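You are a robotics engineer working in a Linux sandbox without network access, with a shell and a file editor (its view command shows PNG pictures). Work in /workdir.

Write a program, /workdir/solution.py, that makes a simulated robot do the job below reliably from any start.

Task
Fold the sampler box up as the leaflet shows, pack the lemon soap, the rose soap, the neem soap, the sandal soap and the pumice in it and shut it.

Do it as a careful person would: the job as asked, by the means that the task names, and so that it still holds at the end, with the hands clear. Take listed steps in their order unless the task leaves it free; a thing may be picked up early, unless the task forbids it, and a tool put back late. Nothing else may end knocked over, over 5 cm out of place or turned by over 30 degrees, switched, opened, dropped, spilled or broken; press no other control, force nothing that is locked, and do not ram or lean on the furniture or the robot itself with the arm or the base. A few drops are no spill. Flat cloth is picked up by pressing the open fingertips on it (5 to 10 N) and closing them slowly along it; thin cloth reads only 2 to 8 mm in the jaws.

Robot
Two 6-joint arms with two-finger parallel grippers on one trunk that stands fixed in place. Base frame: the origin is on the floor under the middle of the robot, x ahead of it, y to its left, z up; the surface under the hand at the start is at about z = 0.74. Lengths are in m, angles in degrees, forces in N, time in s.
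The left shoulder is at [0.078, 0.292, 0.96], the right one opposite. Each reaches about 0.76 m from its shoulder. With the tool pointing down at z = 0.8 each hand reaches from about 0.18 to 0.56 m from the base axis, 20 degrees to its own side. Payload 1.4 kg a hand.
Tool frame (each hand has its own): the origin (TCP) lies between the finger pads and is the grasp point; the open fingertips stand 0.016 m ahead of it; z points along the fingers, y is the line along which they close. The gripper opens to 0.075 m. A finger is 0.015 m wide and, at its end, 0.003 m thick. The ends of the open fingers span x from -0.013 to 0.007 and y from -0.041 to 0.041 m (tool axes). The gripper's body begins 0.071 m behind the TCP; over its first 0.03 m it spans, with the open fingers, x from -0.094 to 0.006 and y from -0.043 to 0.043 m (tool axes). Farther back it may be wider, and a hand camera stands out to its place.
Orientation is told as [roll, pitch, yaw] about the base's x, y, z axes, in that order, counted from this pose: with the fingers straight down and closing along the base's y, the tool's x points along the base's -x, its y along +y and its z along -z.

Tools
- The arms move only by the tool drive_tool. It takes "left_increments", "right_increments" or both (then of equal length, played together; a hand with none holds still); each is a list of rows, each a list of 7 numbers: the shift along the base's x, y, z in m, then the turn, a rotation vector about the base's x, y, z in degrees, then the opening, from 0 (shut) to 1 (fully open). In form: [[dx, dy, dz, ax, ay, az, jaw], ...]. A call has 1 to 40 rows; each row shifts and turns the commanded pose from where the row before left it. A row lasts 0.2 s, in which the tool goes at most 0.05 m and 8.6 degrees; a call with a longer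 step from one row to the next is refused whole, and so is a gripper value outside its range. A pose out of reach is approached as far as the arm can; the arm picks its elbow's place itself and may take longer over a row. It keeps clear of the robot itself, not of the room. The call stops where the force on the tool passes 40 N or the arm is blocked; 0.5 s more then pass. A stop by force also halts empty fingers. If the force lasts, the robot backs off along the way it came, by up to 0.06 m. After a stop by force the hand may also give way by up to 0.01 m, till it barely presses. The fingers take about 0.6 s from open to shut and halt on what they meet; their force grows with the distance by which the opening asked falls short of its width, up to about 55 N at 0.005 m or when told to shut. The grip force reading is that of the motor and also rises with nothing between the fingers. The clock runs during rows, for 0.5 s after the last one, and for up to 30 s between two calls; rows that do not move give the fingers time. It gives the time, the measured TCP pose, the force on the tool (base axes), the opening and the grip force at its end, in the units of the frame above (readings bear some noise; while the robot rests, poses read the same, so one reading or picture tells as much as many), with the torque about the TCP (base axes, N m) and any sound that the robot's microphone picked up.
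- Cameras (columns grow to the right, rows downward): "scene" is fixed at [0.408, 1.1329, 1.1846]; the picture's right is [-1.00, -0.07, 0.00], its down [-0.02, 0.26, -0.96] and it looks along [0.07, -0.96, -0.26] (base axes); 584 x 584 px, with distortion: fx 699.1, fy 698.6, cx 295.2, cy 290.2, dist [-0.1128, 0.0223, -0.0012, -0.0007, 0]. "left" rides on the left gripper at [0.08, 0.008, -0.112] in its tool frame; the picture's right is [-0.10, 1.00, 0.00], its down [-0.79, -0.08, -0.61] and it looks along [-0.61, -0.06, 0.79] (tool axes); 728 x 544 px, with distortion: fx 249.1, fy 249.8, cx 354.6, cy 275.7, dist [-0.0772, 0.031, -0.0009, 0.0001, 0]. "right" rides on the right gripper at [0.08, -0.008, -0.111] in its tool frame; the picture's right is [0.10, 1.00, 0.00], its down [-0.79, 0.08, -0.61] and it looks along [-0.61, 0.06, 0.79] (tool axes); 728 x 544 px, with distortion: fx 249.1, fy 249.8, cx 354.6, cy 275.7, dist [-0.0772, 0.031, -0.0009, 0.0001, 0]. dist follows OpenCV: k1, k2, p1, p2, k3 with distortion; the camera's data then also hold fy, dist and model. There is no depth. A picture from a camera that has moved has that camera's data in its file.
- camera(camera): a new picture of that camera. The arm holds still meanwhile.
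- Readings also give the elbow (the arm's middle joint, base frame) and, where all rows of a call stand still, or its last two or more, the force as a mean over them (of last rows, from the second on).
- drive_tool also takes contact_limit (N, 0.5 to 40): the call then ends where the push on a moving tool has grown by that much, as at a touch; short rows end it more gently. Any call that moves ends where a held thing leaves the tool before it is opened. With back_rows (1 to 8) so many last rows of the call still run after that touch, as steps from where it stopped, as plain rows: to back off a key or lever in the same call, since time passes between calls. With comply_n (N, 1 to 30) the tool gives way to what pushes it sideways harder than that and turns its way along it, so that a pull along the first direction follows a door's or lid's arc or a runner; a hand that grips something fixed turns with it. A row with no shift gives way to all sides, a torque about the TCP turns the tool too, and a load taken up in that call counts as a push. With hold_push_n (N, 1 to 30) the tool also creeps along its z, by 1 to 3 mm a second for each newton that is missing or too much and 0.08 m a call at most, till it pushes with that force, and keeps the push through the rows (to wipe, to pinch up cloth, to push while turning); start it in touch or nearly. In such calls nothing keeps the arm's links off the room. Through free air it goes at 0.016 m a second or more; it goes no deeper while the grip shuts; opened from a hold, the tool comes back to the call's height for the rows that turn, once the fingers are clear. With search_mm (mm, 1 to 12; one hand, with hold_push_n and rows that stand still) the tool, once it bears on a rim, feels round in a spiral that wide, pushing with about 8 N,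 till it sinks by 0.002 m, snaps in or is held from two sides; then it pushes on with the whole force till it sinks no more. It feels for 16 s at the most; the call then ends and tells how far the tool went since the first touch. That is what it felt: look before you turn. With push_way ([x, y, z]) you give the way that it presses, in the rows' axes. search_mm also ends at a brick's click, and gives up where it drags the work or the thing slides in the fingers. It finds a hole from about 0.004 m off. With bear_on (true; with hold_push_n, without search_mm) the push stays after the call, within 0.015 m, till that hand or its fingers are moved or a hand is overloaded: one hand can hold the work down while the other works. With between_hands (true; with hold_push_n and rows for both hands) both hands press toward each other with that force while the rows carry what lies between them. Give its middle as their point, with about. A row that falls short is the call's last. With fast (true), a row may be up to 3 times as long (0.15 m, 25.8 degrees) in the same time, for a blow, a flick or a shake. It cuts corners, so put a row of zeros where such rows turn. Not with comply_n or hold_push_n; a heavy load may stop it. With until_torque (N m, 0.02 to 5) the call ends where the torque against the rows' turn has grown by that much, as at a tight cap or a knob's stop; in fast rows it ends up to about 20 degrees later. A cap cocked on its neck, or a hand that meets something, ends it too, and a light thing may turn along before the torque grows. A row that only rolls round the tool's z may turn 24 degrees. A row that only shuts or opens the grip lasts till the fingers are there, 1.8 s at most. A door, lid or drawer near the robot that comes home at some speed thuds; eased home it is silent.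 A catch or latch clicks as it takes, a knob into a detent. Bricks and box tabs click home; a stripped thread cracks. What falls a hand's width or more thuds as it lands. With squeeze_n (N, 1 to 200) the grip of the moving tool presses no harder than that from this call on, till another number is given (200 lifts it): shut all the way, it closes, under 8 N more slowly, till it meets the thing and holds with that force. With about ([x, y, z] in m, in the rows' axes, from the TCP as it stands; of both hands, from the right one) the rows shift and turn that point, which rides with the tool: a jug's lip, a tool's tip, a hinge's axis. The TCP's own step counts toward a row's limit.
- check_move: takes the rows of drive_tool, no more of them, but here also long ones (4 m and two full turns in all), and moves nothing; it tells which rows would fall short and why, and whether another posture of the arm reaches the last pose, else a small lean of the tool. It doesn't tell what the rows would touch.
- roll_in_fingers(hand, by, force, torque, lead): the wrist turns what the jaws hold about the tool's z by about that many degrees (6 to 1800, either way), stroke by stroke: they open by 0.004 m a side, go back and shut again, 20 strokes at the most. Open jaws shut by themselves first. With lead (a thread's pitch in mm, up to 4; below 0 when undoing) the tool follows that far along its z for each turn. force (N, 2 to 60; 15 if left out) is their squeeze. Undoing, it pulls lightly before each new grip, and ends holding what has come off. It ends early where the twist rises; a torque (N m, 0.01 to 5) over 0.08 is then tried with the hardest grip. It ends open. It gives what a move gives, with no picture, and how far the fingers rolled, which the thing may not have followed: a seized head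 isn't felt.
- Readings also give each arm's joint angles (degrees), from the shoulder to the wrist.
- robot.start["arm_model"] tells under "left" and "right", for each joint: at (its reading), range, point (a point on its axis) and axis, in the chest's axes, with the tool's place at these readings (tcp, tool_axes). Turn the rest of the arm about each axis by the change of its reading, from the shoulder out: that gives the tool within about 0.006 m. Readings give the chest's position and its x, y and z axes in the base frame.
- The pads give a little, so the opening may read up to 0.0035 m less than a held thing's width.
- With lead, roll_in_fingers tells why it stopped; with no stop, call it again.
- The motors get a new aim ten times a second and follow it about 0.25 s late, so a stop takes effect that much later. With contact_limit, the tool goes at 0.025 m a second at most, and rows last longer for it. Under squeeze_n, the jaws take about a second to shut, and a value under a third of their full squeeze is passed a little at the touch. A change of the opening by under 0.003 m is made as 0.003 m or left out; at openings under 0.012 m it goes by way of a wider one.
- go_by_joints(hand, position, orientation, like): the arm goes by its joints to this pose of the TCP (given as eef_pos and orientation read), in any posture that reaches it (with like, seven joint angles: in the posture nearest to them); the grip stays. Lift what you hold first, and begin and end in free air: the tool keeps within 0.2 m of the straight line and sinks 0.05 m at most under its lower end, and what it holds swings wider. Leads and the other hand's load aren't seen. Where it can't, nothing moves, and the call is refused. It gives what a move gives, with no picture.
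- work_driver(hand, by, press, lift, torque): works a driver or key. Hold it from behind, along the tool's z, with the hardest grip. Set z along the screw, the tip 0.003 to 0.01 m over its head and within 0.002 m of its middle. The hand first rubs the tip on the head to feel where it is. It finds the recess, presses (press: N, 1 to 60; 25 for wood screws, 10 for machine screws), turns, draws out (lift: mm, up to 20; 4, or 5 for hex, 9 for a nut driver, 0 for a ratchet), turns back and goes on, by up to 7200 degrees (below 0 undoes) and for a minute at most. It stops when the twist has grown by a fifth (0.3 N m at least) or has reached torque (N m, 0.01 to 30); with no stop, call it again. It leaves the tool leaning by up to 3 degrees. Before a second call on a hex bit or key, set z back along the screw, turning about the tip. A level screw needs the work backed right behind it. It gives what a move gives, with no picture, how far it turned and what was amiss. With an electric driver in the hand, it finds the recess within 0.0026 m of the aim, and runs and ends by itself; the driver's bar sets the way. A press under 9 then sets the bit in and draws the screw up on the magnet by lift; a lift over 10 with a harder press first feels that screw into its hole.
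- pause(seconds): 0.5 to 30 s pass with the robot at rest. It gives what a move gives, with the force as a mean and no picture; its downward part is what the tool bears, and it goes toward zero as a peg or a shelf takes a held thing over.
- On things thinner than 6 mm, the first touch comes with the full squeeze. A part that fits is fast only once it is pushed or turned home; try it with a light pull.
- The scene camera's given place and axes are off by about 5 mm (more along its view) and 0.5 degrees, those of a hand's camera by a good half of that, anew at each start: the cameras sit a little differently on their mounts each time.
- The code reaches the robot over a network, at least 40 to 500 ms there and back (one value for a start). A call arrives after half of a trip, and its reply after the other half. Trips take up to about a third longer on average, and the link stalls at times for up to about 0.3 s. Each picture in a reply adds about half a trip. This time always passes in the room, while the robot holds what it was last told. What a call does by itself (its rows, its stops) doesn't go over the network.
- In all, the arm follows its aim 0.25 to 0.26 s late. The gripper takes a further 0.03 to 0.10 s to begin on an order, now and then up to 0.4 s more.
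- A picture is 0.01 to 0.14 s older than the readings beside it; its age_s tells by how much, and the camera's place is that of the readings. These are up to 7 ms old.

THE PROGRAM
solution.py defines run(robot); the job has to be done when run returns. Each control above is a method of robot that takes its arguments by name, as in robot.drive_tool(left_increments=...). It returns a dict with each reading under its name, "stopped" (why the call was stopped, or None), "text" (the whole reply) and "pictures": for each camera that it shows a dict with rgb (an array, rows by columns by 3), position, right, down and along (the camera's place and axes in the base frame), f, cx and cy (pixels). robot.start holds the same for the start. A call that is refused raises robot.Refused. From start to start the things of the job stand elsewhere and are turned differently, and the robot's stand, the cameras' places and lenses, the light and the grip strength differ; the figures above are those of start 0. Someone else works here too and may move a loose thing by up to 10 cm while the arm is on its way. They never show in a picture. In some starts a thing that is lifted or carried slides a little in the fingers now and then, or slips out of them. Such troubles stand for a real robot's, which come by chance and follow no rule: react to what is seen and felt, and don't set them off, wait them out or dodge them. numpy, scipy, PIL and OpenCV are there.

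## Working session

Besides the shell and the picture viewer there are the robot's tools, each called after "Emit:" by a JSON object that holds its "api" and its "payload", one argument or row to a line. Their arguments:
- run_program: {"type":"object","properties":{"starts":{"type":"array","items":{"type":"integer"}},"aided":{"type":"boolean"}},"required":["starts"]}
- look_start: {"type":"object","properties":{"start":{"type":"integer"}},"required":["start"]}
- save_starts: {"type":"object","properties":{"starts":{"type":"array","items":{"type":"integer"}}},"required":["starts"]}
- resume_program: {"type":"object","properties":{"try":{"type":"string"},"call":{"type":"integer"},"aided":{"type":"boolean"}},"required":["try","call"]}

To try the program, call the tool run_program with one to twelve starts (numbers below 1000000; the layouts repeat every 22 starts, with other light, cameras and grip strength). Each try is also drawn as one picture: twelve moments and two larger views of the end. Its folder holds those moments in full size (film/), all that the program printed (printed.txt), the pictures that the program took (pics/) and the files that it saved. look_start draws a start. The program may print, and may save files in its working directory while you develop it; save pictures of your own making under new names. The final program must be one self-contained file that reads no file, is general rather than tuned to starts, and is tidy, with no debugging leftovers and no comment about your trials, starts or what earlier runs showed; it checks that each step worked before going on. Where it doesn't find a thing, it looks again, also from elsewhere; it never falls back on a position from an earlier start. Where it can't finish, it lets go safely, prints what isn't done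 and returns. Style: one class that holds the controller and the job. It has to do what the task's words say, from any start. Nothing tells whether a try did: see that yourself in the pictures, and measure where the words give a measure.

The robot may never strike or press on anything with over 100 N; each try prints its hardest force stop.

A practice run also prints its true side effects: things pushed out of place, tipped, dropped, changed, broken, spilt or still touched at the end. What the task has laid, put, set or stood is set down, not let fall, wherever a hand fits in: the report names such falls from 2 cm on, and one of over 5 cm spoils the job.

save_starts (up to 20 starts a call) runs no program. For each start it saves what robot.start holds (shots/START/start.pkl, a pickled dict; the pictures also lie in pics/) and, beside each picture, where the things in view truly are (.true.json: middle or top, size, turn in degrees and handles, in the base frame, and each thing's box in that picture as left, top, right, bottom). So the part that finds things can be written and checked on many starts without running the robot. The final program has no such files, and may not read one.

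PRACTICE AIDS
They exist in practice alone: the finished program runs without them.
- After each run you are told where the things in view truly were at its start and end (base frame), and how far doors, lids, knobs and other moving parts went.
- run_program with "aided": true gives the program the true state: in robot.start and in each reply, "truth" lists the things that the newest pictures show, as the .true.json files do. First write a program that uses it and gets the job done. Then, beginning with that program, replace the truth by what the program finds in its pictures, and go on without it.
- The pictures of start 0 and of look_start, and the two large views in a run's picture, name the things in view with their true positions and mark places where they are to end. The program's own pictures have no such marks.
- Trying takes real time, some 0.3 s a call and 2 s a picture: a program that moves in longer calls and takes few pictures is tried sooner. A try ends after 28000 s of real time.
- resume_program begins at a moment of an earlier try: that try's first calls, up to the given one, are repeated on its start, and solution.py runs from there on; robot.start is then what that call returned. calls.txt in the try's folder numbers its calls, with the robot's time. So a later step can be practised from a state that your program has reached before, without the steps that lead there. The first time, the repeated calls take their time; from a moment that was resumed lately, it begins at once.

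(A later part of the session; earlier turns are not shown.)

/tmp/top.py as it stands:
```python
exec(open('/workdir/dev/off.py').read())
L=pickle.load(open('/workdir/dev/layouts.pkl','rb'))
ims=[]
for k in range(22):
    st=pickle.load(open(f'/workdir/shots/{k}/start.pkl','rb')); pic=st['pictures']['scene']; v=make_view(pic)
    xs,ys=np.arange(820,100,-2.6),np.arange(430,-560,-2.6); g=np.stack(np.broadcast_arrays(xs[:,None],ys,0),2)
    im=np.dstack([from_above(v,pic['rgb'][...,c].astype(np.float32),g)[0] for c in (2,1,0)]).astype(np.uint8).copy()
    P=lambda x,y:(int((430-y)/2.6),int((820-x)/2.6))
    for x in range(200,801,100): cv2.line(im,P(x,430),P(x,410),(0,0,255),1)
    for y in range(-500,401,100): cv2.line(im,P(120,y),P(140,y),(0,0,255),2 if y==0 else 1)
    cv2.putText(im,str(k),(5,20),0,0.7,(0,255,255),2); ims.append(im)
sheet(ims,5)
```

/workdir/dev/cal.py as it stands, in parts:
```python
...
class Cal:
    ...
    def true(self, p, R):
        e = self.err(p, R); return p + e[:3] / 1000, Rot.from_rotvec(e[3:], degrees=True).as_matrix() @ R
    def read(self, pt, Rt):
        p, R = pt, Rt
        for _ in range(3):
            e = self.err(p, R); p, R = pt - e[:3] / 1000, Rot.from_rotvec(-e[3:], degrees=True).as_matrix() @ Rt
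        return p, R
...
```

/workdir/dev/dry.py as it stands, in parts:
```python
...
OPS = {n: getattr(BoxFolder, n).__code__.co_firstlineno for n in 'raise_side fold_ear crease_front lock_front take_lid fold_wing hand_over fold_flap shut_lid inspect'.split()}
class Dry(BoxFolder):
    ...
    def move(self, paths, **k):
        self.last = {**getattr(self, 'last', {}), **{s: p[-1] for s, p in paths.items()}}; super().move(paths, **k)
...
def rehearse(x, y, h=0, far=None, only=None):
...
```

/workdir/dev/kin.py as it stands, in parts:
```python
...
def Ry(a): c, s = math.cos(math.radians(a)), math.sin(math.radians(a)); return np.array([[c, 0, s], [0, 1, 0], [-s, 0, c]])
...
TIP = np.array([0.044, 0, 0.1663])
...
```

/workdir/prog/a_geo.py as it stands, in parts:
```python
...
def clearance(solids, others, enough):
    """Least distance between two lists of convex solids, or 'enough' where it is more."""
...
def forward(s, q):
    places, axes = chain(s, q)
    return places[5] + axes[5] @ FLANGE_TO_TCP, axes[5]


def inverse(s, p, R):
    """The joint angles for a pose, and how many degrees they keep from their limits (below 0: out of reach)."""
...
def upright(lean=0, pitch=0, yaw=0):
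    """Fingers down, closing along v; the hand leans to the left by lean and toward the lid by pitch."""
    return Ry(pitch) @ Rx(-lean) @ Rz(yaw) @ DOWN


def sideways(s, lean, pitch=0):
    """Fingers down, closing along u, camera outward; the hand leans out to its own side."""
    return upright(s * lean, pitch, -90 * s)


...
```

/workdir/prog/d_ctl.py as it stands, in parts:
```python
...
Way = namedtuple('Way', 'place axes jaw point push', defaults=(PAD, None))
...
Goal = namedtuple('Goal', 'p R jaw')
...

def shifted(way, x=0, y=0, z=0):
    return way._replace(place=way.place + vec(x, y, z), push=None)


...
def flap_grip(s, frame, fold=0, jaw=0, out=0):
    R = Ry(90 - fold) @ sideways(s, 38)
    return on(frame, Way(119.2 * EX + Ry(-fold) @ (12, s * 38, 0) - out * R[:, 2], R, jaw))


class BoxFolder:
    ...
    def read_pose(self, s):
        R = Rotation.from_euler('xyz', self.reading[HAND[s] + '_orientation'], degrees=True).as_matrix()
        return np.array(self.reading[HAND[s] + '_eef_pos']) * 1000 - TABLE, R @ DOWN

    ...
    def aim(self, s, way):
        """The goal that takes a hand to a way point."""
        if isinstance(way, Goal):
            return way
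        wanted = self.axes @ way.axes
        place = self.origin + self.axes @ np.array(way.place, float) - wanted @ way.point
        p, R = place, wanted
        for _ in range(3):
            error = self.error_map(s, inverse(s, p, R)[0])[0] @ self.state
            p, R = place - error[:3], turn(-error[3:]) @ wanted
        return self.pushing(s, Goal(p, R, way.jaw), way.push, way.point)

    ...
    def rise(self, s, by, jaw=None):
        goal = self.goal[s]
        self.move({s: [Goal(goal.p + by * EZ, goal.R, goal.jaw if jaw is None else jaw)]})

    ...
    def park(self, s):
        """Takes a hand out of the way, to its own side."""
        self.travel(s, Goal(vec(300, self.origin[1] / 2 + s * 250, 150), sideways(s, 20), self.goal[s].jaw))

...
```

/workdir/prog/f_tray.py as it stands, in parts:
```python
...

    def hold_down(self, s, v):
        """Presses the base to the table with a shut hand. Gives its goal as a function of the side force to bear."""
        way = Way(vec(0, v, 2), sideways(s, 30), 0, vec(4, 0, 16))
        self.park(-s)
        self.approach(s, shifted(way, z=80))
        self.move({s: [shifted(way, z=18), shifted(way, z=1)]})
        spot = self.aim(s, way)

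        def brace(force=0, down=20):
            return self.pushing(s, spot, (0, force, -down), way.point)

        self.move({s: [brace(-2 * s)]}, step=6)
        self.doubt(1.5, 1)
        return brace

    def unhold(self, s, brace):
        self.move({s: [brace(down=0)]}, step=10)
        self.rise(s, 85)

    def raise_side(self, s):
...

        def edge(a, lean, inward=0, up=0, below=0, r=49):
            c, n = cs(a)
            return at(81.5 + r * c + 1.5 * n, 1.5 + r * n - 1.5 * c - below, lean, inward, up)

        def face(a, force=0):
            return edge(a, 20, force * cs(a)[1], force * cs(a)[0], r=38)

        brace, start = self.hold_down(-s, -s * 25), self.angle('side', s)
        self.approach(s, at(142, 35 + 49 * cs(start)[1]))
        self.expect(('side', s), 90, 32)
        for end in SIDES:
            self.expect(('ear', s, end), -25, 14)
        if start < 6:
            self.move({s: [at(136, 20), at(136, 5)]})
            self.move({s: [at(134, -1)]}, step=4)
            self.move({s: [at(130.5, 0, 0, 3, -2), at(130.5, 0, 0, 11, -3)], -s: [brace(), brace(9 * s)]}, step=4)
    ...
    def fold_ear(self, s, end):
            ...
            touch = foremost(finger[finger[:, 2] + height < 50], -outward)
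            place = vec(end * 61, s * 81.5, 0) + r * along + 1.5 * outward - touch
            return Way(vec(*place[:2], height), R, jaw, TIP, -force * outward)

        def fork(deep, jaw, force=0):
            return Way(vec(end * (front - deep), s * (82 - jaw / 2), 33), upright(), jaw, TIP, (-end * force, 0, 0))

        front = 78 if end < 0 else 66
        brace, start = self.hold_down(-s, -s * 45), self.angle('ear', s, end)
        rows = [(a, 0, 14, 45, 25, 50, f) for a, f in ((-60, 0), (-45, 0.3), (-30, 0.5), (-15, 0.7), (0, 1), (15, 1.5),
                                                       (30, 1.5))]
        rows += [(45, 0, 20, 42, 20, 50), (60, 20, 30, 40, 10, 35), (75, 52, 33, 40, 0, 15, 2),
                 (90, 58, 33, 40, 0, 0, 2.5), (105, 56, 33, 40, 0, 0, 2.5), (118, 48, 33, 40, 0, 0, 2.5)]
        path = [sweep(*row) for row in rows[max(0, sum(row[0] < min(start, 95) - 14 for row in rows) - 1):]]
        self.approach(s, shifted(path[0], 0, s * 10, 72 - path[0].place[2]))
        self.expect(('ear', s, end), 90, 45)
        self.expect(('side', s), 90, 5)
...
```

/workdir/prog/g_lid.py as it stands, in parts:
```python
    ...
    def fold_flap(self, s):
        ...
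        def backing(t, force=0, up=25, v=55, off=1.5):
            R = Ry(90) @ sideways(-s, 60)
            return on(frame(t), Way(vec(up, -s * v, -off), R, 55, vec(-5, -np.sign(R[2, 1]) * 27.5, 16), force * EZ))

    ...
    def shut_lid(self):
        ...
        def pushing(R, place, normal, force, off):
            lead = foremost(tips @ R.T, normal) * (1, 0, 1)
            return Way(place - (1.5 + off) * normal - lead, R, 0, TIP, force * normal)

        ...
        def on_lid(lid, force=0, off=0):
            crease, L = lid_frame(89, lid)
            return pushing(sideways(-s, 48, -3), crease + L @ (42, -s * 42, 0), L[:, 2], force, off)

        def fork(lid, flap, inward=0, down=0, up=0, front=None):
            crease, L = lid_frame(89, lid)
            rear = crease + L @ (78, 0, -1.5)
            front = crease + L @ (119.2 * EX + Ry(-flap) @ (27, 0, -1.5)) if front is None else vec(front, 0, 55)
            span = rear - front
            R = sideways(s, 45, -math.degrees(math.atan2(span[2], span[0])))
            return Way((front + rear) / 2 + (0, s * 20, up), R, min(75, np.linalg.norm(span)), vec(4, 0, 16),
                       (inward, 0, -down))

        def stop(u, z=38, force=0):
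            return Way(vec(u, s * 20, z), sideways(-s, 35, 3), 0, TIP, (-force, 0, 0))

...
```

```bash
cd /workdir && cat dev/base.py | head -90; cat dev/cal.py | head -100; ls v | head -50
```

```text
import numpy as np, cv2, time, os, pickle
from scipy.spatial.transform import Rotation as Rot
np.set_printoptions(precision=4, suppress=True, linewidth=200)
R0 = np.diag([-1.0, 1.0, -1.0])
def rpy2R(o): return Rot.from_euler('xyz', o, degrees=True).as_matrix() @ R0
def R2rpy(R): return Rot.from_matrix(R @ R0).as_euler('xyz', degrees=True)
def rot(axis, deg):
    a = np.array(axis, float); return Rot.from_rotvec(a / np.linalg.norm(a) * np.radians(deg)).as_matrix()
def pixray(pic, uv):
    K = np.array([[pic['f'], 0, pic['cx']], [0, pic['fy'], pic['cy']], [0, 0, 1]])
    n = cv2.undistortPointsIter(np.array(uv, float).reshape(-1, 1, 2), K, np.array(pic['dist'], float), None, None, (3, 40, 1e-9)).reshape(-1, 2)
    return n[:, :1] * np.array(pic['right']) + n[:, 1:] * np.array(pic['down']) + np.array(pic['along'])
def onplane(pic, uv, z=0.74):
    d = pixray(pic, uv); p = np.array(pic['position'])
    return p + d * ((z - p[2]) / d[:, 2:])
def proj(pic, P):
    q = np.atleast_2d(P) - np.array(pic['position'])
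    z = q @ np.array(pic['along']); x = q @ np.array(pic['right']) / z; y = q @ np.array(pic['down']) / z
    k1, k2, p1, p2, k3 = pic['dist']; r2 = x * x + y * y; f = 1 + k1 * r2 + k2 * r2 * r2
    return np.stack([pic['f'] * (x * f + 2 * p1 * x * y + p2 * (r2 + 2 * x * x)) + pic['cx'], pic['fy'] * (y * f + p1 * (r2 + 2 * y * y) + 2 * p2 * x * y) + pic['cy']], 1)

HANDS = ('left', 'right')
class Dev:
    def __init__(self, robot):
        self.robot = robot; self.r = robot.start; self.log = []; self.n = 0
        self.cmd = {h: [np.array(self.r[h + '_eef_pos']), rpy2R(self.r[h + '_orientation'])] for h in HANDS}
        self.jaw = {h: min(1, self.r[h + '_gripper_width'] / 0.075) for h in HANDS}
        self.truth = {}
        self.note(self.r)
    def note(self, r):
        for t in r.get('truth') or []: self.truth[t['name'].replace('sampler box ', '')] = t
        self.seen = [t['name'].replace('sampler box ', '') for t in r.get('truth') or []]
    def pose(self, h): return np.array(self.r[h + '_eef_pos']), rpy2R(self.r[h + '_orientation'])
    def angles(self):
        ab = lambda n: ''.join(w[0] for w in n.split()).upper()
        b = self.truth.get('sampler box', {})
        return f"B{[round(c * 1000) for c in b.get('centre', [])]} {b.get('yaw'):.0f} t{b.get('tilt')} " + ' '.join(f"{ab(n)}={self.truth[n]['now']:.0f}" for n in sorted(self.seen) if abs(self.truth[n].get('now', 0)) > 0.5 and not (getattr(self, 'terse', 0) and 'lid' not in n and n != 'back wall'))
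    def drive(self, paths, step=0.03, turn=7, quiet=False, **k):
        """paths: hand -> list of (p, R, jaw)"""
        rows = {h: [] for h in paths}; cur = {h: self.cmd[h] + [self.jaw[h]] for h in paths}
        for i in range(max(len(v) for v in paths.values())):
            tg = {h: v[min(i, len(v) - 1)] for h, v in paths.items()}
            d = {h: (np.array(tg[h][0]) - cur[h][0], Rot.from_matrix(tg[h][1] @ cur[h][1].T).as_rotvec(degrees=True)) for h in paths}
            n = int(max(max(1, np.ceil(np.linalg.norm(a) / step - 1e-6), np.ceil(np.linalg.norm(w) / turn - 1e-6)) for a, w in d.values()))
            for h in paths:
                j = cur[h][2] if tg[h][2] is None else tg[h][2]
                rows[h] += [[*map(float, d[h][0] / n), *map(float, d[h][1] / n), float(cur[h][2] + (j - cur[h][2]) * (m + 1) / n)] for m in range(n)]
                cur[h] = [np.array(tg[h][0], float), tg[h][1], j]
        N = len(next(iter(rows.values())))
        for a in range(0, N, 40):
            self.r = r = self.robot.drive_tool(**{h + '_increments': rows[h][a:a + 40] for h in paths}, **k); self.n += 1
            if r['stopped']: break
        self.note(r)
        extra = [l for l in r['text'].split('\n') if not l.startswith(('left_', 'right_', 'chest', 'clock', 'left joints', 'right joints', 'truth'))]
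        for h in paths:
            self.cmd[h] = cur[h][:2]; self.jaw[h] = cur[h][2]
            p, R = self.pose(h)
            if not quiet: print(f"#{self.n} {h[0]} {p} err {np.round((p - cur[h][0]) * 1000, 1)} rot {np.round(Rot.from_matrix(R @ cur[h][1].T).as_rotvec(degrees=True), 1)} F {r[h + '_wrist_force']} w {r[h + '_gripper_width']}", r['stopped'] or '', ' | '.join(extra)[:300])
            if (r['stopped'] and (f'({h} hand)' in r['text'] or 'hand)' not in r['text'])) or 'out of reach' in r['text']: self.cmd[h] = [p, R]
        return r
    def go(self, h, p, R=None, jaw=None, **k):
        return self.drive({h: [(p, self.cmd[h][1] if R is None else R, jaw)]}, **k)
    def cam(self, c, tag=None):
        r = self.robot.camera(camera=c); self.n += 1; self.note(r)
        pic = r['pictures'][c]
        self.log.append(dict(n=self.n, cam=c, tag=tag, pic={k: v for k, v in pic.items() if k != 'rgb'}, read={k: v for k, v in self.r.items() if k not in ('pictures', 'text', 'truth')}, truth=r.get('truth')))
        pickle.dump(self.log, open('log.pkl', 'wb')); cv2.imwrite(f'c{self.n:03d}_{c}.jpg', pic['rgb'][..., ::-1], [cv2.IMWRITE_JPEG_QUALITY, 97])
        return pic
def cal_basis(h, q):
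    p, R, (sh, el, wr, w5), (R1, R2, R3, R4, R5) = fk(h, q, True); b = np.array([0.06, 0.3 * SG[h], 0.92]); I = np.eye(3)
    tw = lambda a, o: np.r_[np.cross(a, p - o) * 17.453, a]; lin = lambda a: np.r_[a, 0, 0, 0]
    J = [tw(a, o) for a, o in zip([I[2], R1[:, 1], R1[:, 1], R1[:, 1], R4[:, 0], R[:, 2]], [b, sh, el, wr, w5, w5])]
    return np.array([j * s for j, s in zip(J, [1.5, 1.5, 1.5, 4, 4, 4])] + [lin(a) * 8 for a in I] + [lin(a) * 1 for a in R.T] + [tw(a, p) * 0.4 for a in R.T] + [tw(a, b) * 0.7 for a in I[:2]]).T
class Cal:
    S = np.diag([2, 2, 1.5, 0.25, 0.25, 0.25]) ** 2
    def __init__(self, h): self.h = h; self.Q = []; self.Y = []; self.mount = np.zeros(3)
    def add(self, read, pic, x):
        h = self.h; p, R = np.array(read[h + '_eef_pos']), rpy2R(read[h + '_orientation'])
        dR = Rot.from_rotvec(x[3:]).as_matrix(); pt = pic['position'] + x[:3] + dR @ (p + R @ self.mount - pic['position'])
        self.Q.append(ik(h, p, R)[0]); self.Y.append(np.r_[(pt - p) * 1000, np.degrees(x[3:])])
    def solve(self):
        Q = np.array(self.Q); self.A = np.vstack([cal_basis(self.h, q) for q in Q])
        K = self.A @ self.A.T + np.kron(np.exp(-0.5 * ((Q[:, None] - Q[None]) ** 2).sum(2) / 25 ** 2), self.S) + np.diag(np.tile([0.8, 0.8, 0.6, 0.2, 0.2, 0.15], len(Q)) ** 2)
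        self.al = np.linalg.solve(K, np.ravel(self.Y)); self.th = self.A.T @ self.al
    def err(self, p, R):
        q = ik(self.h, p, R)[0]
        return cal_basis(self.h, q) @ self.th + self.S @ (np.exp(-0.5 * ((np.array(self.Q) - q) ** 2).sum(1) / 25 ** 2) @ self.al.reshape(-1, 6))
    def true(self, p, R):
        e = self.err(p, R); return p + e[:3] / 1000, Rot.from_rotvec(e[3:], degrees=True).as_matrix() @ R
    def read(self, pt, Rt):
        p, R = pt, Rt
        for _ in range(3):
            e = self.err(p, R); p, R = pt - e[:3] / 1000, Rot.from_rotvec(-e[3:], degrees=True).as_matrix() @ Rt
        return p, R
def load_cal(d):
    C = {h: Cal(h) for h in HANDS}; M = pickle.load(open(d + '/M.pkl', 'rb'))
    for h in HANDS:
        T = []
        for l, x, *_ in M:
            if l['cam'] != h: continue
            im = cv2.imread(f"{d}/c{l['n']:03d}_{h}.jpg"); p, R = np.array(l['read'][h + '_eef_pos']), rpy2R(l['read'][h + '_orientation']); w = l['read'][h + '_gripper_width']
            uv = find_tips(l['pic'], im, p, R, w)
            if uv is not None: T.append(R.T @ (tip_place(l['pic'], uv, R, w) - p))
        C[h].mount = np.median(T, 0) - [0.0056, 0, 0.0155]
        for l, x, *_ in M:
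            if l['cam'] == h: C[h].add(l['read'], l['pic'], x)
        C[h].solve()
    return C
TIPC = np.array([-0.002, 0, 0.016])
def ori(yaw=0, tilt=0, toward=0):
    """fingers down, turned by yaw; then the body leans by tilt toward the heading 'toward'"""
    return Rz(toward) @ Ry(tilt) @ Rz(-toward) @ Rz(yaw) @ R0
class Exp(Dev):
    def __init__(self, robot, resume=None, cal='/workdir/runs/008_start20'):
        super().__init__(robot); import sys; sys.stdout = open('log.txt', 'w', buffering=1)
        f = cal + '/cal.pkl'
        if not os.path.exists(f): pickle.dump({h: c.__dict__ for h, c in load_cal(cal).items()}, open(f, 'wb'))
        self.C = {h: Cal(h) for h in HANDS}
        for h, d in pickle.load(open(f, 'rb')).items(): self.C[h].__dict__ = d
        self.states = {}
        if resume:
            import glob
            st = pickle.load(open(glob.glob(f'/workdir/runs/{resume[0]:03d}_*')[0] + '/states.pkl', 'rb')); self.n = resume[1]
            self.states = {k: v for k, v in st.items() if k <= self.n}
            self.cmd, self.jaw, self.truth, self.r = pickle.loads(st[self.n])
        self.frame()
    def save(self):
        self.states[self.n] = pickle.dumps((self.cmd, self.jaw, self.truth, {k: v for k, v in self.r.items() if k != 'pictures'})); pickle.dump(self.states, open('states.pkl', 'wb'))
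    def drive(self, *a, **k):
        r = super().drive(*a, **k); self.save(); return r
    def cam(self, *a, **k):
        r = super().cam(*a, **k); self.save(); return r
    def pause(self, t):
        self.r = self.robot.pause(seconds=t); self.n += 1; self.note(self.r); self.save(); print(f'#{self.n} pause {t}', self.angles())
    def frame(self):
        b = self.truth['sampler box']; self.pb = np.array(b['centre'][:2] + [0.74]); self.Rb = Rz(b['yaw'] + 90)
    def wp(self, h, tip, R, jaw=None, off=TIPC, f=None):
        """tip (mm, box frame, z from the table)"""
        Rw = self.Rb @ R; p, Rr = self.C[h].read(self.pb + self.Rb @ np.array(tip) / 1000 - Rw @ off, Rw)
        q, m = ik(h, p, Rr)
        if f is not None and m > -10:
            p, Rr = fk(h, q + np.degrees(jac(h, q, off)[:3].T @ (self.Rb @ np.array(f, float)) / KQ)); m = ik(h, p, Rr)[1]
        if m < 2: print('   REACH', h, tip, np.round(ik(h, p, Rr)[0]))
        return p, Rr, jaw
    def tip(self, h, off=TIPC):
        p, R = self.C[h].true(*self.pose(h)); return np.round(self.Rb.T @ (p + R @ off - self.pb) * 1000, 1)
    def mv(self, paths, say=True, **k):
        r = self.drive({h: [self.wp(h, *w) for w in ws] for h, ws in paths.items()}, quiet=True, **k)
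        if "out of reach" in r["text"] and not getattr(self, "lax", 0): print(self.n, r["text"][r["text"].index("out of reach") - 12:][:200], self.angles()); raise StopIteration
        extra = [l for l in r['text'].split('\n') if not l.startswith(('left_', 'right_', 'chest', 'clock', 'left joints', 'right joints', 'truth', 'stop'))]
        if say or r['stopped']: print(f'#{self.n}', *[f"{h[0]} {','.join('%.0f' % a for a in ws[-1][0])} at {','.join('%.1f' % a for a in self.tip(h, *ws[-1][3:4]))} F{','.join('%.0f' % a for a in self.Rb.T @ r[h + '_wrist_force'])}" for h, ws in paths.items()], (r['stopped'] or '')[:70], ' | '.join(extra)[:200], self.angles())
        return r
    def home(self, h, tip, R, jaw=None):
        b = self.wp(h, tip, R); qa, qb = ik(h, *self.cmd[h])[0], ik(h, *b[:2])[0]; n = int(max(1, np.abs(qb - qa).max() / 7))
        self.drive({h: [(*fk(h, qa + (qb - qa) * (i + 1) / n), jaw) for i in range(n)]}, quiet=True, step=0.045, turn=8.4)
a.png
b.png
leaf.png
sc1.png
sc2.png
```

```bash
cd /workdir && python3 /tmp/top.py && python3 -c "
import cv2; print(cv2.imread('v/a.png').shape)"
```

```text
(1385, 1905, 3)
```

View /workdir/v/a.png

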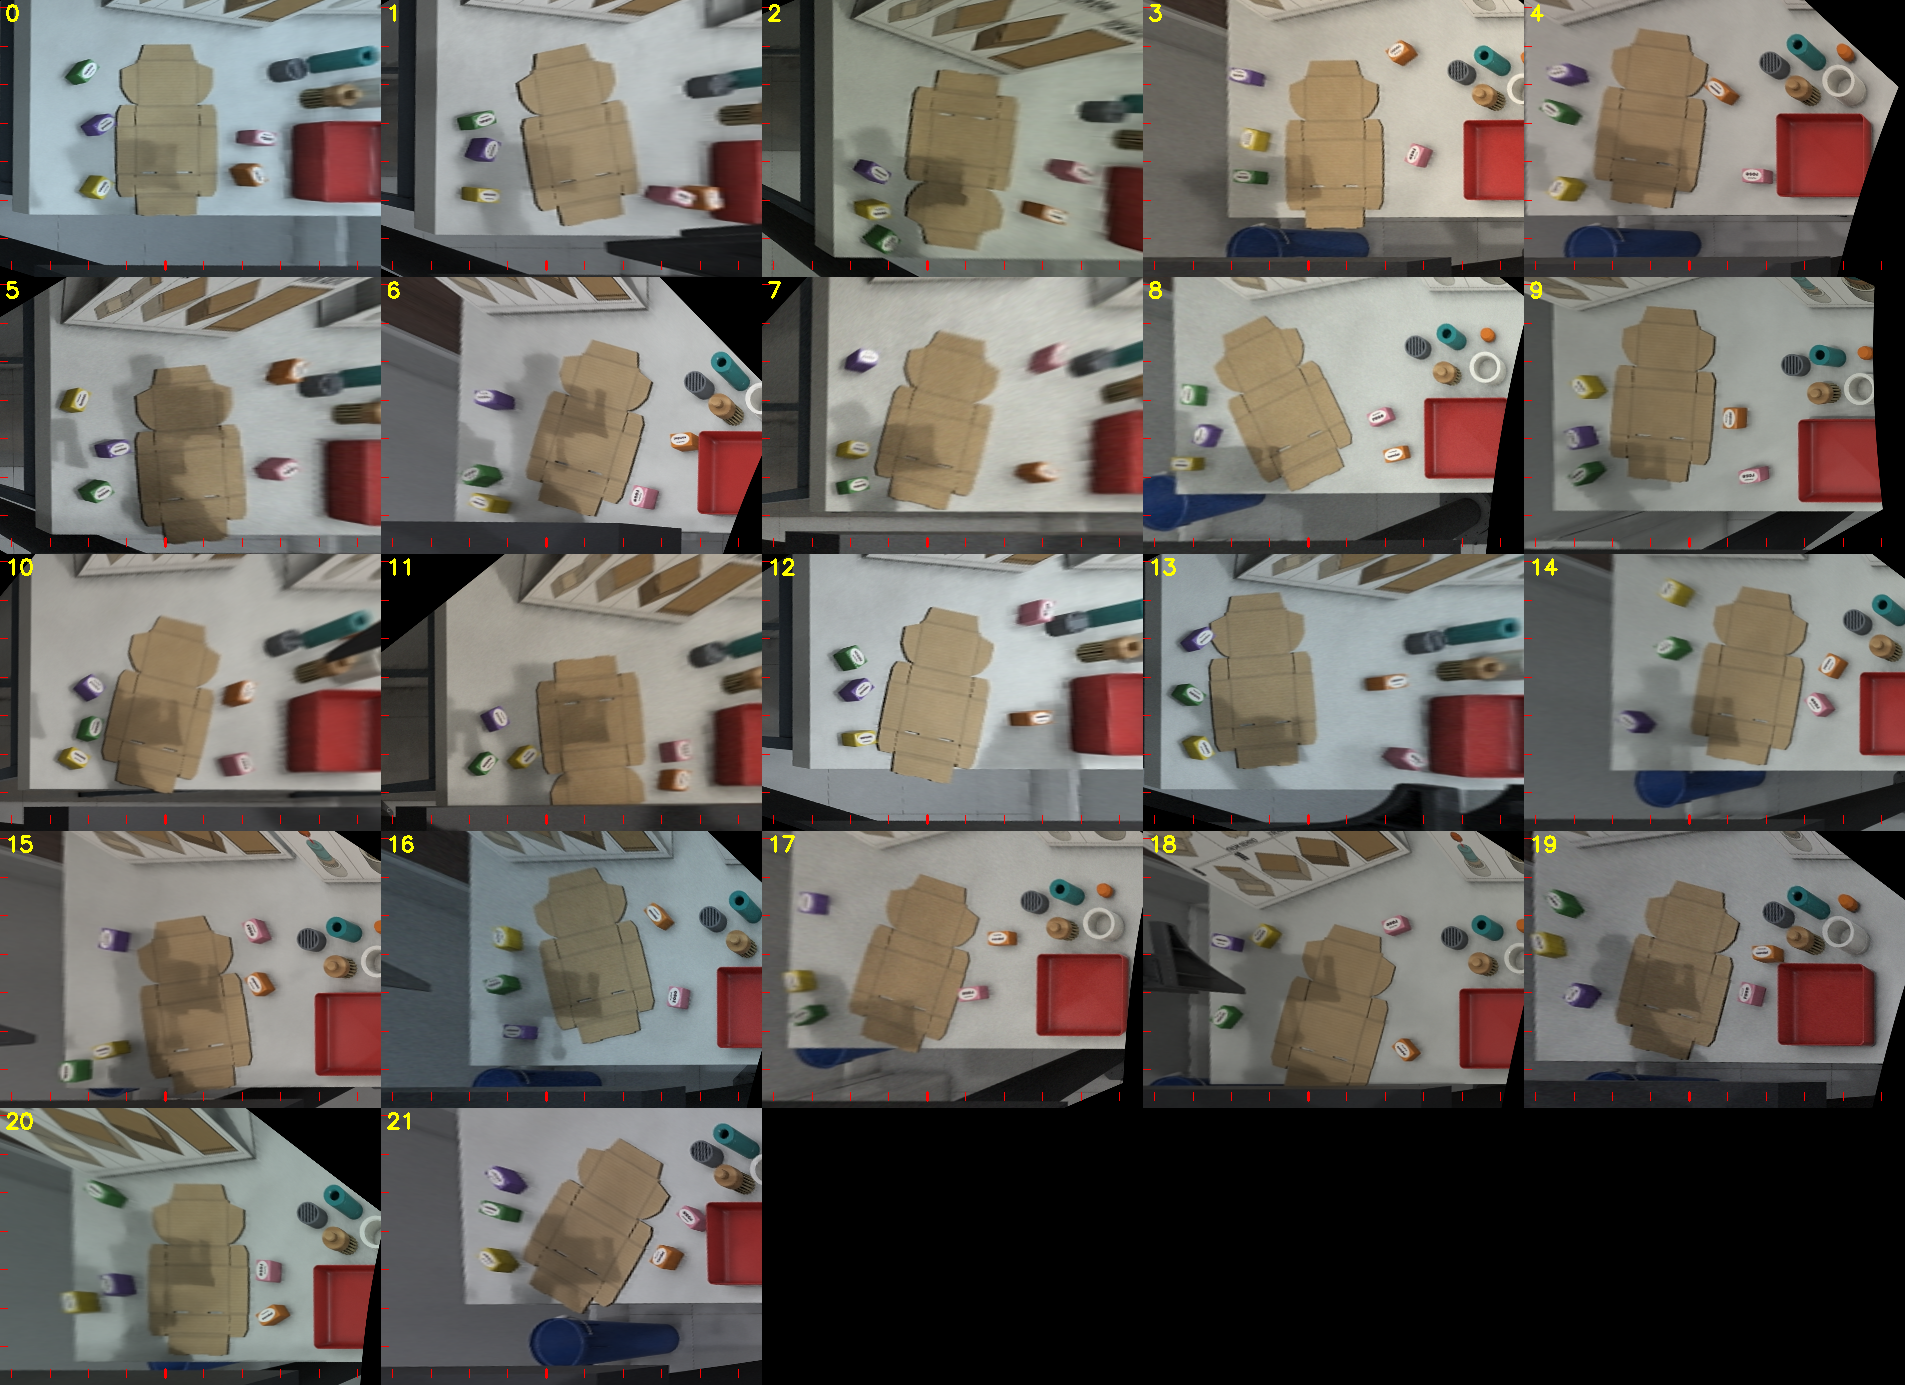

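```bash
cd /workdir && python3 - <<'E'
import re
def sub(f, a, b, n=1):
    t=open(f).read(); assert t.count(a)>=1, (f,a); open(f,'w').write(t.replace(a,b))
F='prog/f_tray.py'; D='prog/d_ctl.py'; G='prog/g_lid.py'
sub(F,"def hold_down(self, s, v):","def hold_down(self, s, u, v):")
sub(F,'"""Presses the base to the table','"""Presses the card to the table')
sub(F,"way = Way(vec(0, v, 2), sideways(s, 30)","way = Way(vec(u, s * v, 2), sideways(s, 30)")
sub(F,"self.hold_down(-s, -s * 25)","self.hold_down(-s, -95, 45)")
sub(F,"self.hold_down(-s, -s * 45)","self.hold_down(-s, *((140, 60) if end < 0 else (-95, 45)))")
sub(D,"Goal(vec(300, self.origin[1] / 2 + s * 250, 150), sideways(s, 20), self.goal[s].jaw)","Goal(vec(280, np.clip(self.origin[1] + s * 290, -380, 380), 150), sideways(s, 30), self.goal[s].jaw)")
sub(G,"(12, s * 38, 0)","(12, s * 48, 0)")
sub(G,"R = Ry(90 - fold) @ sideways(s, 38)","R = Ry(90 - fold) @ sideways(s, 46)")
sub(G,"R = Ry(90) @ sideways(-s, 60)","R = Ry(90) @ sideways(-s, 52)")
sub(G,"sideways(-s, 48, -3), crease + L @ (42, -s * 42, 0)","sideways(-s, 58, -3), crease + L @ (42, -s * 55, 0)")
sub(G,"(0, s * 20, up)","(0, s * 30, up)")
sub(G,"Way(vec(u, s * 20, z), sideways(-s, 35, 3)","Way(vec(u, 0, z), sideways(-s, 45, 3)")
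E
FINE=1 python3 dev/dry.py 350,-85,0,tray 400,-85,0,front 385,-85,0,lid 385,-85,0,shut
```

```text
['350', '-85', '0', 'tray'] robot 108 s, cpu 1 s
  raise_side         ERR 0@a place is out of reach
  fold_ear 1,1 33    arms 36@33:cam/body
  fold_ear           ERR 0@a place is out of reach
  fold_ear 1,-1 33   arms 43@33:J5/body
['400', '-85', '0', 'front'] robot 0 s, cpu 0 s
  crease_front       ERR 0@a place is out of reach
  lock_front         ERR 0@a place is out of reach
['385', '-85', '0', 'lid'] robot 120 s, cpu 1 s
  take_lid 1 14      reach 2@14tlJ4
  take_lid 1 15      reach -6@15lJ4
  take_lid 1 24      reach 4@24trJ6  box 8@24tr
  fold_wing -1 4     reach 7@4trJ6
  fold_wing 1 9      arms 1@9:J5/body
  fold_wing 1 11     arms 6@11:J5/body
  fold_flap -1 11    low 36@11l
  fold_flap -1 14    low 29@14l
  fold_flap -1 17    low 29@17l
  fold_flap -1 19    low 25@19l
  fold_lid           ERR 0@a place is out of reach
['385', '-85', '0', 'shut'] robot 0 s, cpu 0 s
  shut_lid           ERR 0@a place is out of reachTraceback (most recent call last):
  File "<stdin>", line 11, in <module>
  File "<stdin>", line 3, in sub
AssertionError: ('prog/g_lid.py', '(12, s * 38, 0)')
```

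```bash
cd /workdir && cat > dev/sub.py <<'E'
def sub(f, a, b):
    f = {'a':'a_geo','b':'b_see','c':'c_find','d':'d_ctl','e':'e_table','f':'f_tray','g':'g_lid','h':'h_job'}.get(f, f); f = f if '.' in f else f'/workdir/prog/{f}.py'
    t = open(f).read(); assert t.count(a) == 1, (f, t.count(a), a); open(f, 'w').write(t.replace(a, b))
E
python3 - <<'E'
exec(open('dev/sub.py').read())
sub('d',"(12, s * 38, 0)","(12, s * 48, 0)")
sub('d',"R = Ry(90 - fold) @ sideways(s, 38)","R = Ry(90 - fold) @ sideways(s, 46)")
sub('g',"R = Ry(90) @ sideways(-s, 60)","R = Ry(90) @ sideways(-s, 52)")
sub('g',"sideways(-s, 48, -3), crease + L @ (42, -s * 42, 0)","sideways(-s, 58, -3), crease + L @ (42, -s * 55, 0)")
sub('g',"(0, s * 20, up)","(0, s * 30, up)")
sub('g',"Way(vec(u, s * 20, z), sideways(-s, 35, 3)","Way(vec(u, 0, z), sideways(-s, 45, 3)")
E
cat > /tmp/a.py <<'E'
exec(open('/workdir/dev/off.py').read())
for x in (250,280,310):
  for y in (205,375):
    for lean in (10,20,30):
      print(x,y,lean,[ (lambda r:'%.0f J%d'%(r[1],1+np.minimum(r[0]-JOINT_LOW,JOINT_HIGH-r[0]).argmin()))(inverse(1,vec(x,y,150),sideways(1,lean,p))) for p in (0,-10)], inverse(1,vec(x,y,150),sideways(1,lean,0))[0])
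E
python3 /tmp/a.py
```

```text
250 205 10 ['36 J4', '34 J3'] [ 29.9  -9.7 133.2  51.5  81.3 -59.7]
250 205 20 ['39 J3', '31 J3'] [ 22.7 -13.8 136.5  49.3  71.6 -66. ]
250 205 30 ['36 J3', '28 J3'] [ 14.7 -15.8 139.2  48.2  61.1 -73.1]
250 375 10 ['10 J6', '7 J6'] [ -17.7  -12.   134.9   60.1   80.5 -107.9]
250 375 20 ['1 J6', '-4 J6'] [ -25.5   -7.6  131.6   64.9   72.  -116.9]
250 375 30 ['-8 J6', '-14 J6'] [ -32.3   -1.3  127.8   70.7   65.  -126.1]
280 205 10 ['37 J4', '39 J3'] [ 26.5  -3.6 127.8  51.3  81.1 -63.2]
280 205 20 ['39 J4', '36 J3'] [ 19.9  -6.9 130.9  48.9  71.2 -69. ]
280 205 30 ['40 J4', '33 J3'] [ 12.8  -8.4 133.5  47.6  60.8 -75.3]
280 375 10 ['12 J6', '10 J6'] [ -15.4   -5.4  129.5   58.6   80.4 -105.6]
280 375 20 ['4 J6', '1 J6'] [ -22.4   -1.7  126.2   63.4   71.6 -113.6]
280 375 30 ['-4 J6', '-9 J6'] [ -28.6    3.7  122.4   69.3   64.  -122.2]
310 205 10 ['36 J4', '44 J3'] [ 23.6   2.5 121.8  51.6  80.8 -66. ]
310 205 20 ['39 J4', '41 J3'] [ 17.6  -0.4 124.8  49.3  71.  -71.3]
310 205 30 ['40 J4', '39 J3'] [ 11.3  -1.6 127.3  47.8  60.6 -77. ]
310 375 10 ['14 J6', '13 J6'] [ -13.6    0.9  123.4   58.    80.3 -103.8]
310 375 20 ['7 J6', '4 J6'] [ -19.9    4.1  120.2   62.7   71.2 -111.1]
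310 375 30 ['-1 J6', '-5 J6'] [ -25.6    8.9  116.5   68.6   63.2 -119. ]
```

```bash
cd /workdir && cat > /tmp/a.py <<'E'
exec(open('/workdir/dev/off.py').read())
L=pickle.load(open('/workdir/dev/layouts.pkl','rb'))
names=sorted({n for t in L.values() for n in t if not n.startswith('sampler box') and n not in SOAPS}) if isinstance(L,dict) else None
print(names)
for n in names:
    t=next(t[n] for t in L.values() if n in t); print(n,{k:v for k,v in t.items() if k in('centre','size','yaw','top')})
for k in range(22):
    print(k, ' '.join(f"{n[:6]} {L[k][n]['centre'][0]*1000:.0f},{L[k][n]['centre'][1]*1000:.0f}" for n in names if n in L[k] and 'centre' in L[k][n]))
E
python3 /tmp/a.py
```

```text
['bristle head', 'drip dish', 'red tray']
bristle head {'centre': [0.565, -0.425, 0.758], 'size': [0.054, 0.054, 0.036], 'yaw': -90.0}
drip dish {'centre': [0.575, -0.53, 0.756], 'size': [0.076, 0.076, 0.033], 'yaw': -90.0}
red tray {'centre': [0.402, -0.48, 0.754], 'size': [0.21, 0.2, 0.028], 'yaw': -90.0}
0 
1 
2 
3 
4 
5 
6 
7 
8 
9 
10 
11 
12 bristl 565,-425 drip d 575,-530 red tr 402,-480
13 
14 
15 
16 
17 
18 
19 
20 
21 
```

```bash
cd /workdir && cat > /tmp/a.py <<'E'
import json,glob
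for k in (12,4,19,8,17,21):
    S={}
    for f in glob.glob(f'/workdir/shots/{k}/pics/*.true.json'):
        j=json.load(open(f)); j=j if isinstance(j,list) else j.get('things',j)
        for t in j:
            if not t['name'].startswith('sampler') and 'soap' not in t['name']: S[t['name']]=(t.get('centre'),t.get('size'))
    print(k,S)
E
python3 /tmp/a.py; ls shots/19/pics; python3 -c "
import cv2,numpy as np
a=[cv2.imread(f'/workdir/shots/{k}/pics/000_scene.png') for k in (19,12,4)]
print([i.shape for i in a]); cv2.imwrite('/workdir/v/a.png',np.hstack([cv2.resize(i,(640,640)) for i in a]))"
```

```text
12 {'pumice': ([0.464, 0.2, 0.749], [0.052, 0.034, 0.018]), 'red tray': ([0.402, -0.48, 0.754], [0.21, 0.2, 0.028]), 'bristle head': ([0.565, -0.425, 0.758], [0.054, 0.054, 0.036]), 'drip dish': ([0.575, -0.53, 0.756], [0.076, 0.076, 0.033])}
4 {'pumice': ([0.61, 0.264, 0.749], [0.052, 0.034, 0.018])}
19 {'pumice': ([0.376, 0.251, 0.749], [0.052, 0.034, 0.018])}
8 {'pumice': ([0.412, 0.248, 0.749], [0.052, 0.034, 0.018])}
17 {'pumice': ([0.63, 0.264, 0.749], [0.052, 0.034, 0.018])}
21 {'pumice': ([0.62, 0.054, 0.749], [0.052, 0.034, 0.018])}
000_left.json
000_left.png
000_left.true.json
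000_right.json
000_right.png
000_right.true.json
000_scene.json
000_scene.png
000_scene.true.json
[(584, 584, 3), (584, 584, 3), (584, 584, 3)]
```

View /workdir/v/a.png

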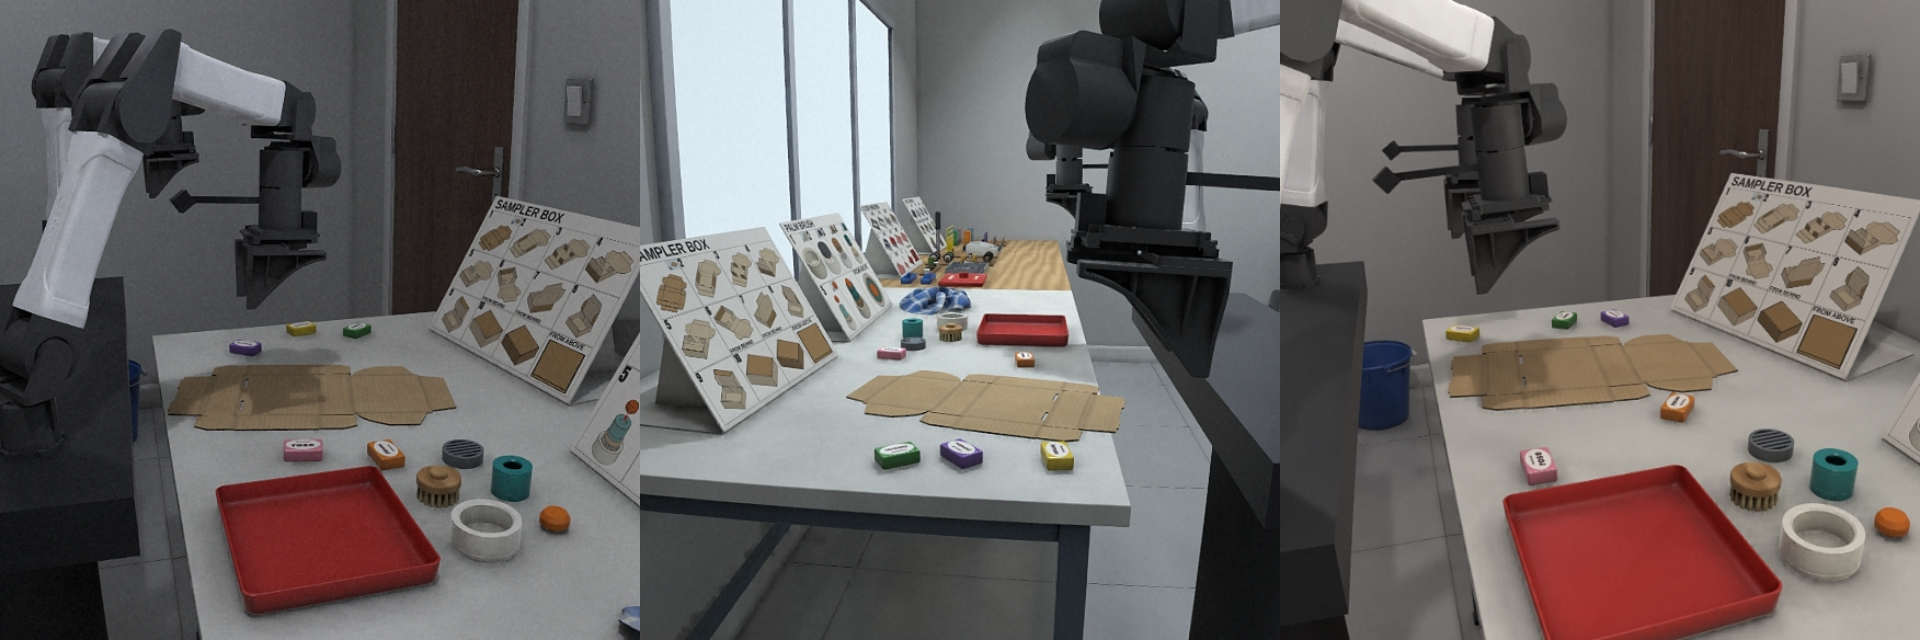

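```bash
cd /workdir && python3 - <<'E'
exec(open('dev/sub.py').read())
sub('d',"150), sideways(s, 30), self.goal[s].jaw)","150), upright(s * 25, 0, -s * 70), self.goal[s].jaw)")
E
FINE=1 python3 dev/dry.py 350,-85,0,tray 400,-85,0,front 385,-85,0,lid 385,-85,0,shut
```

```text
['350', '-85', '0', 'tray'] robot 237 s, cpu 2 s
  inspect -1 3       arms 45@3t:body/J5
  fold_ear 1,1 33    arms 36@33:cam/body
  fold_ear 1,-1 33   arms 43@33:J5/body
  fold_ear -1,1 32   arms 40@32:J5/cam
  fold_ear -1,1 33   arms 36@33:body/cam
  fold_ear -1,-1 33  arms 42@33:body/J5
['400', '-85', '0', 'front'] robot 67 s, cpu 1 s
  crease_front 1 3   reach -0@3tlJ4
  crease_front 1 5   beam 26@5l
  crease_front 1 8   reach -17@8lJ4
  inspect -1 3       reach -8@3tlJ4  arms 45@3t:body/body
  lock_front -1 24   reach 8@24tlJ4
  lock_front -1 33   arms 34@33:body/f
  lock_front -1 35   arms 23@35:body/f
  lock_front -1 39   arms 27@39:body/body
  lock_front -1 40   arms 28@40:body/body
  lock_front -1 42   arms 28@42:body/body
  lock_front -1 45   arms 28@45:body/body
  lock_front -1 46   reach 7@46lJ4  arms 36@46:body/body
['385', '-85', '0', 'lid'] robot 124 s, cpu 1 s
  take_lid 1 14      reach 2@14tlJ4
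  take_lid 1 15      reach -6@15lJ4
  take_lid 1 24      reach 4@24trJ6  box 8@24tr
  fold_wing -1 4     reach 7@4trJ6
  fold_wing 1 9      arms 20@9:J5/body
  fold_wing 1 11     arms 25@11:J5/body
  fold_flap -1 14    reach 1@14lJ4
  fold_flap -1 17    reach 1@17lJ4
  fold_flap -1 19    reach -35@19lJ4
  inspect 1 4        reach -8@4tlJ4
['385', '-85', '0', 'shut'] robot 50 s, cpu 0 s
  shut_lid 1 45      arms 27@45:f/body
  shut_lid 1 46      arms 17@46:f/body
  shut_lid 1 50      arms 21@50:f/body
  shut_lid 1 52      arms 42@52:f/body
  shut_lid 1 54      arms 43@54:f/body
  shut_lid 1 56      arms 21@56:f/body
  shut_lid 1 58      arms 24@58:f/body
  shut_lid 1 59      arms 40@59:f/body
  shut_lid 1 61      arms 39@61:f/body
```

```bash
cd /workdir && python3 - <<'E'
exec(open('dev/sub.py').read())
sub('d',"""        if isinstance(way, Goal):
            return way
        wanted""","""        if isinstance(way, Goal):
            return within_limits(s, way, PAD)
        wanted""")
sub('d',"return self.pushing(s, Goal(p, R, way.jaw), way.push, way.point)","return self.pushing(s, within_limits(s, Goal(p, R, way.jaw), way.point), way.push, way.point)")
sub('d','''def shifted(way''','''def within_limits(s, goal, point):
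    """The goal, turned about a point of the tool as far as it takes to keep the wrist's joints off their limits."""
    for _ in range(8):
        q = inverse(s, goal.p, goal.R)[0]
        excess = q - np.clip(q, JOINT_LOW + 1.5, JOINT_HIGH - 1.5)
        if np.abs(excess[3:]).max() < 0.2:
            break
        R = forward(s, q - excess * (0, 0, 0, 0.35, 1, 1))[1]
        goal = Goal(goal.p + (goal.R - R) @ point, R, goal.jaw)
    return goal


def shifted(way''')
sub('f',"""        self.move({s: [brace(down=0)]}, step=10)
        self.rise(s, 85)""","""        goal = brace(down=0)
        self.move({s: [goal]}, step=10)
        self.move({s: [goal._replace(p=goal.p - 95 * goal.R[:, 2])]})""")
E
grep -n "" prog/g_lid.py | sed -n '128,195p' | awk -F: '{print $1-130": "$2}' | sed -n '40,66p' | cut -c1-110
cat > /tmp/a.py <<'E'
exec(open('/workdir/dev/off.py').read())
for s,lean in ((1,45),(-1,58)):
    R=sideways(s,lean); print(R.T.round(2)); print([ (R@(vec(*c)-TIP)).round(0) for c in ((-94,0,-56),(-96,0,-62),(102,0,-103))])
E
python3 /tmp/a.py
```

```text
37:         self.expect_lid(90, 45, 3)
38:         self.approach(-s, shifted(on_lid(46, off=12), 20, -s * 100, 20))
39:         self.move({-s
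40:         self.servo({-s
41:         self.move({s
42:         self.expect_lid(90, 59, 3)
43:         self.look(s)
44:         self.move({s
45:         self.move({s
46:         self.move({-s
47:         self.move({-s
48:         self.expect('lid', 88, 18)
49:         self.expect('back', 88, 10)
50:         self.expect('flap', 85, 15)
51:         self.servo({s
52:                     -s
53:         self.move({s
54:                    -s
55:         self.move({s
56:                    -s
57:         self.move({s
58:         self.pause(4)
59:         self.move({-s
60:         self.move({s
61:         self.rise(s, 70)
62:         self.rise(-s, 90)
63:         self.doubt(5, 3)
[[-0.   0.7 -0.7]
 [ 1.   0.  -0. ]
 [ 0.  -0.7 -0.7]]
[array([  0., -16., 117.]), array([  0., -13., 123.]), array([ -0., 156.,  12.])]
[[-0.  -0.5 -0.8]
 [-1.   0.   0. ]
 [ 0.   0.8 -0.5]]
[array([  0., -11., 118.]), array([  0., -15., 123.]), array([  -0., -155.,  -23.])]
```

```bash
cd /workdir && cat > /tmp/a.py <<'E'
__name__='x'; exec(open('/workdir/dev/dry.py').read())
om=Dry.move
def mv(self,paths,**k):
    om(self,paths,**k); f=sys._getframe(1)
    if f.f_code.co_name=='shut_lid':
        A={s:self.arm(s) for s in SIDES}
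        print(f.f_lineno-OPS['shut_lid'],[(self.axes.T@(self.read_pose(s)[0]-self.origin)).round() for s in SIDES],round(clearance(A[1],A[-1],70)),[ (np.vstack(A[s][:11])[:,1]-self.origin[1]).round().tolist().__class__((np.vstack(A[s][:11])[:,1]-self.origin[1]).round()[[np.argmin(s*np.vstack(A[s][:11])[:,1])]]) for s in SIDES])
Dry.move=mv
rehearse(385,-85,0,only='shut')
E
python3 /tmp/a.py; grep -n "sideways" prog/g_lid.py
```

```text
33 [array([165.,  23., 177.]), array([-105., -290.,  150.])] 70 [[np.float64(-4.0)], [np.float64(-215.0)]]
34 [array([-51.,  23., 139.]), array([-105., -290.,  150.])] 70 [[np.float64(-4.0)], [np.float64(-215.0)]]
38 [array([-51.,  23., 139.]), array([ 38., -69.,  93.])] 70 [[np.float64(-4.0)], [np.float64(-51.0)]]
40 [array([-32.,  38., 136.]), array([ 31., -69.,  85.])] 70 [[np.float64(12.0)], [np.float64(-51.0)]]
43 [array([-32.,  38., 114.]), array([ 31., -69.,  85.])] 70 [[np.float64(12.0)], [np.float64(-51.0)]]
44 [array([-32.,  38., 106.]), array([ 31., -69.,  85.])] 70 [[np.float64(12.0)], [np.float64(-51.0)]]
45 [array([-32.,  38., 106.]), array([ 89., -11.,  49.])] 29 [[np.float64(12.0)], [np.float64(16.0)]]
46 [array([-32.,  38., 106.]), array([ 73., -11.,  49.])] 17 [[np.float64(12.0)], [np.float64(16.0)]]
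52 [array([-37.,  38.,  76.]), array([ 72., -11.,  49.])] 55 [[np.float64(12.0)], [np.float64(16.0)]]
54 [array([-40.,  38.,  74.]), array([ 72., -11.,  49.])] 43 [[np.float64(12.0)], [np.float64(16.0)]]
56 [array([-42.,  38.,  68.]), array([ 72., -11.,  49.])] 21 [[np.float64(12.0)], [np.float64(16.0)]]
58 [array([-42.,  38.,  68.]), array([ 91., -11.,  49.])] 40 [[np.float64(12.0)], [np.float64(16.0)]]
59 [array([-43.,  38.,  83.]), array([ 91., -11.,  49.])] 43 [[np.float64(12.0)], [np.float64(16.0)]]
41:        self.travel(-s, Way(vec(-20, -s * 200, 150), sideways(-s, 45, -10), 45))
64:            R = Ry(90) @ sideways(s, 60)
102:            R = Ry(90) @ sideways(-s, 52)
142:            return pushing(sideways(s, 45, -12), crease + L @ (119.2, s * 12, 0) + 28 * F[:, 0], F[:, 2], force, off)
146:            return pushing(sideways(-s, 58, -3), crease + L @ (42, -s * 55, 0), L[:, 2], force, off)
153:            R = sideways(s, 45, -math.degrees(math.atan2(span[2], span[0])))
158:            return Way(vec(u, 0, z), sideways(-s, 45, 3), 0, TIP, (-force, 0, 0))
```

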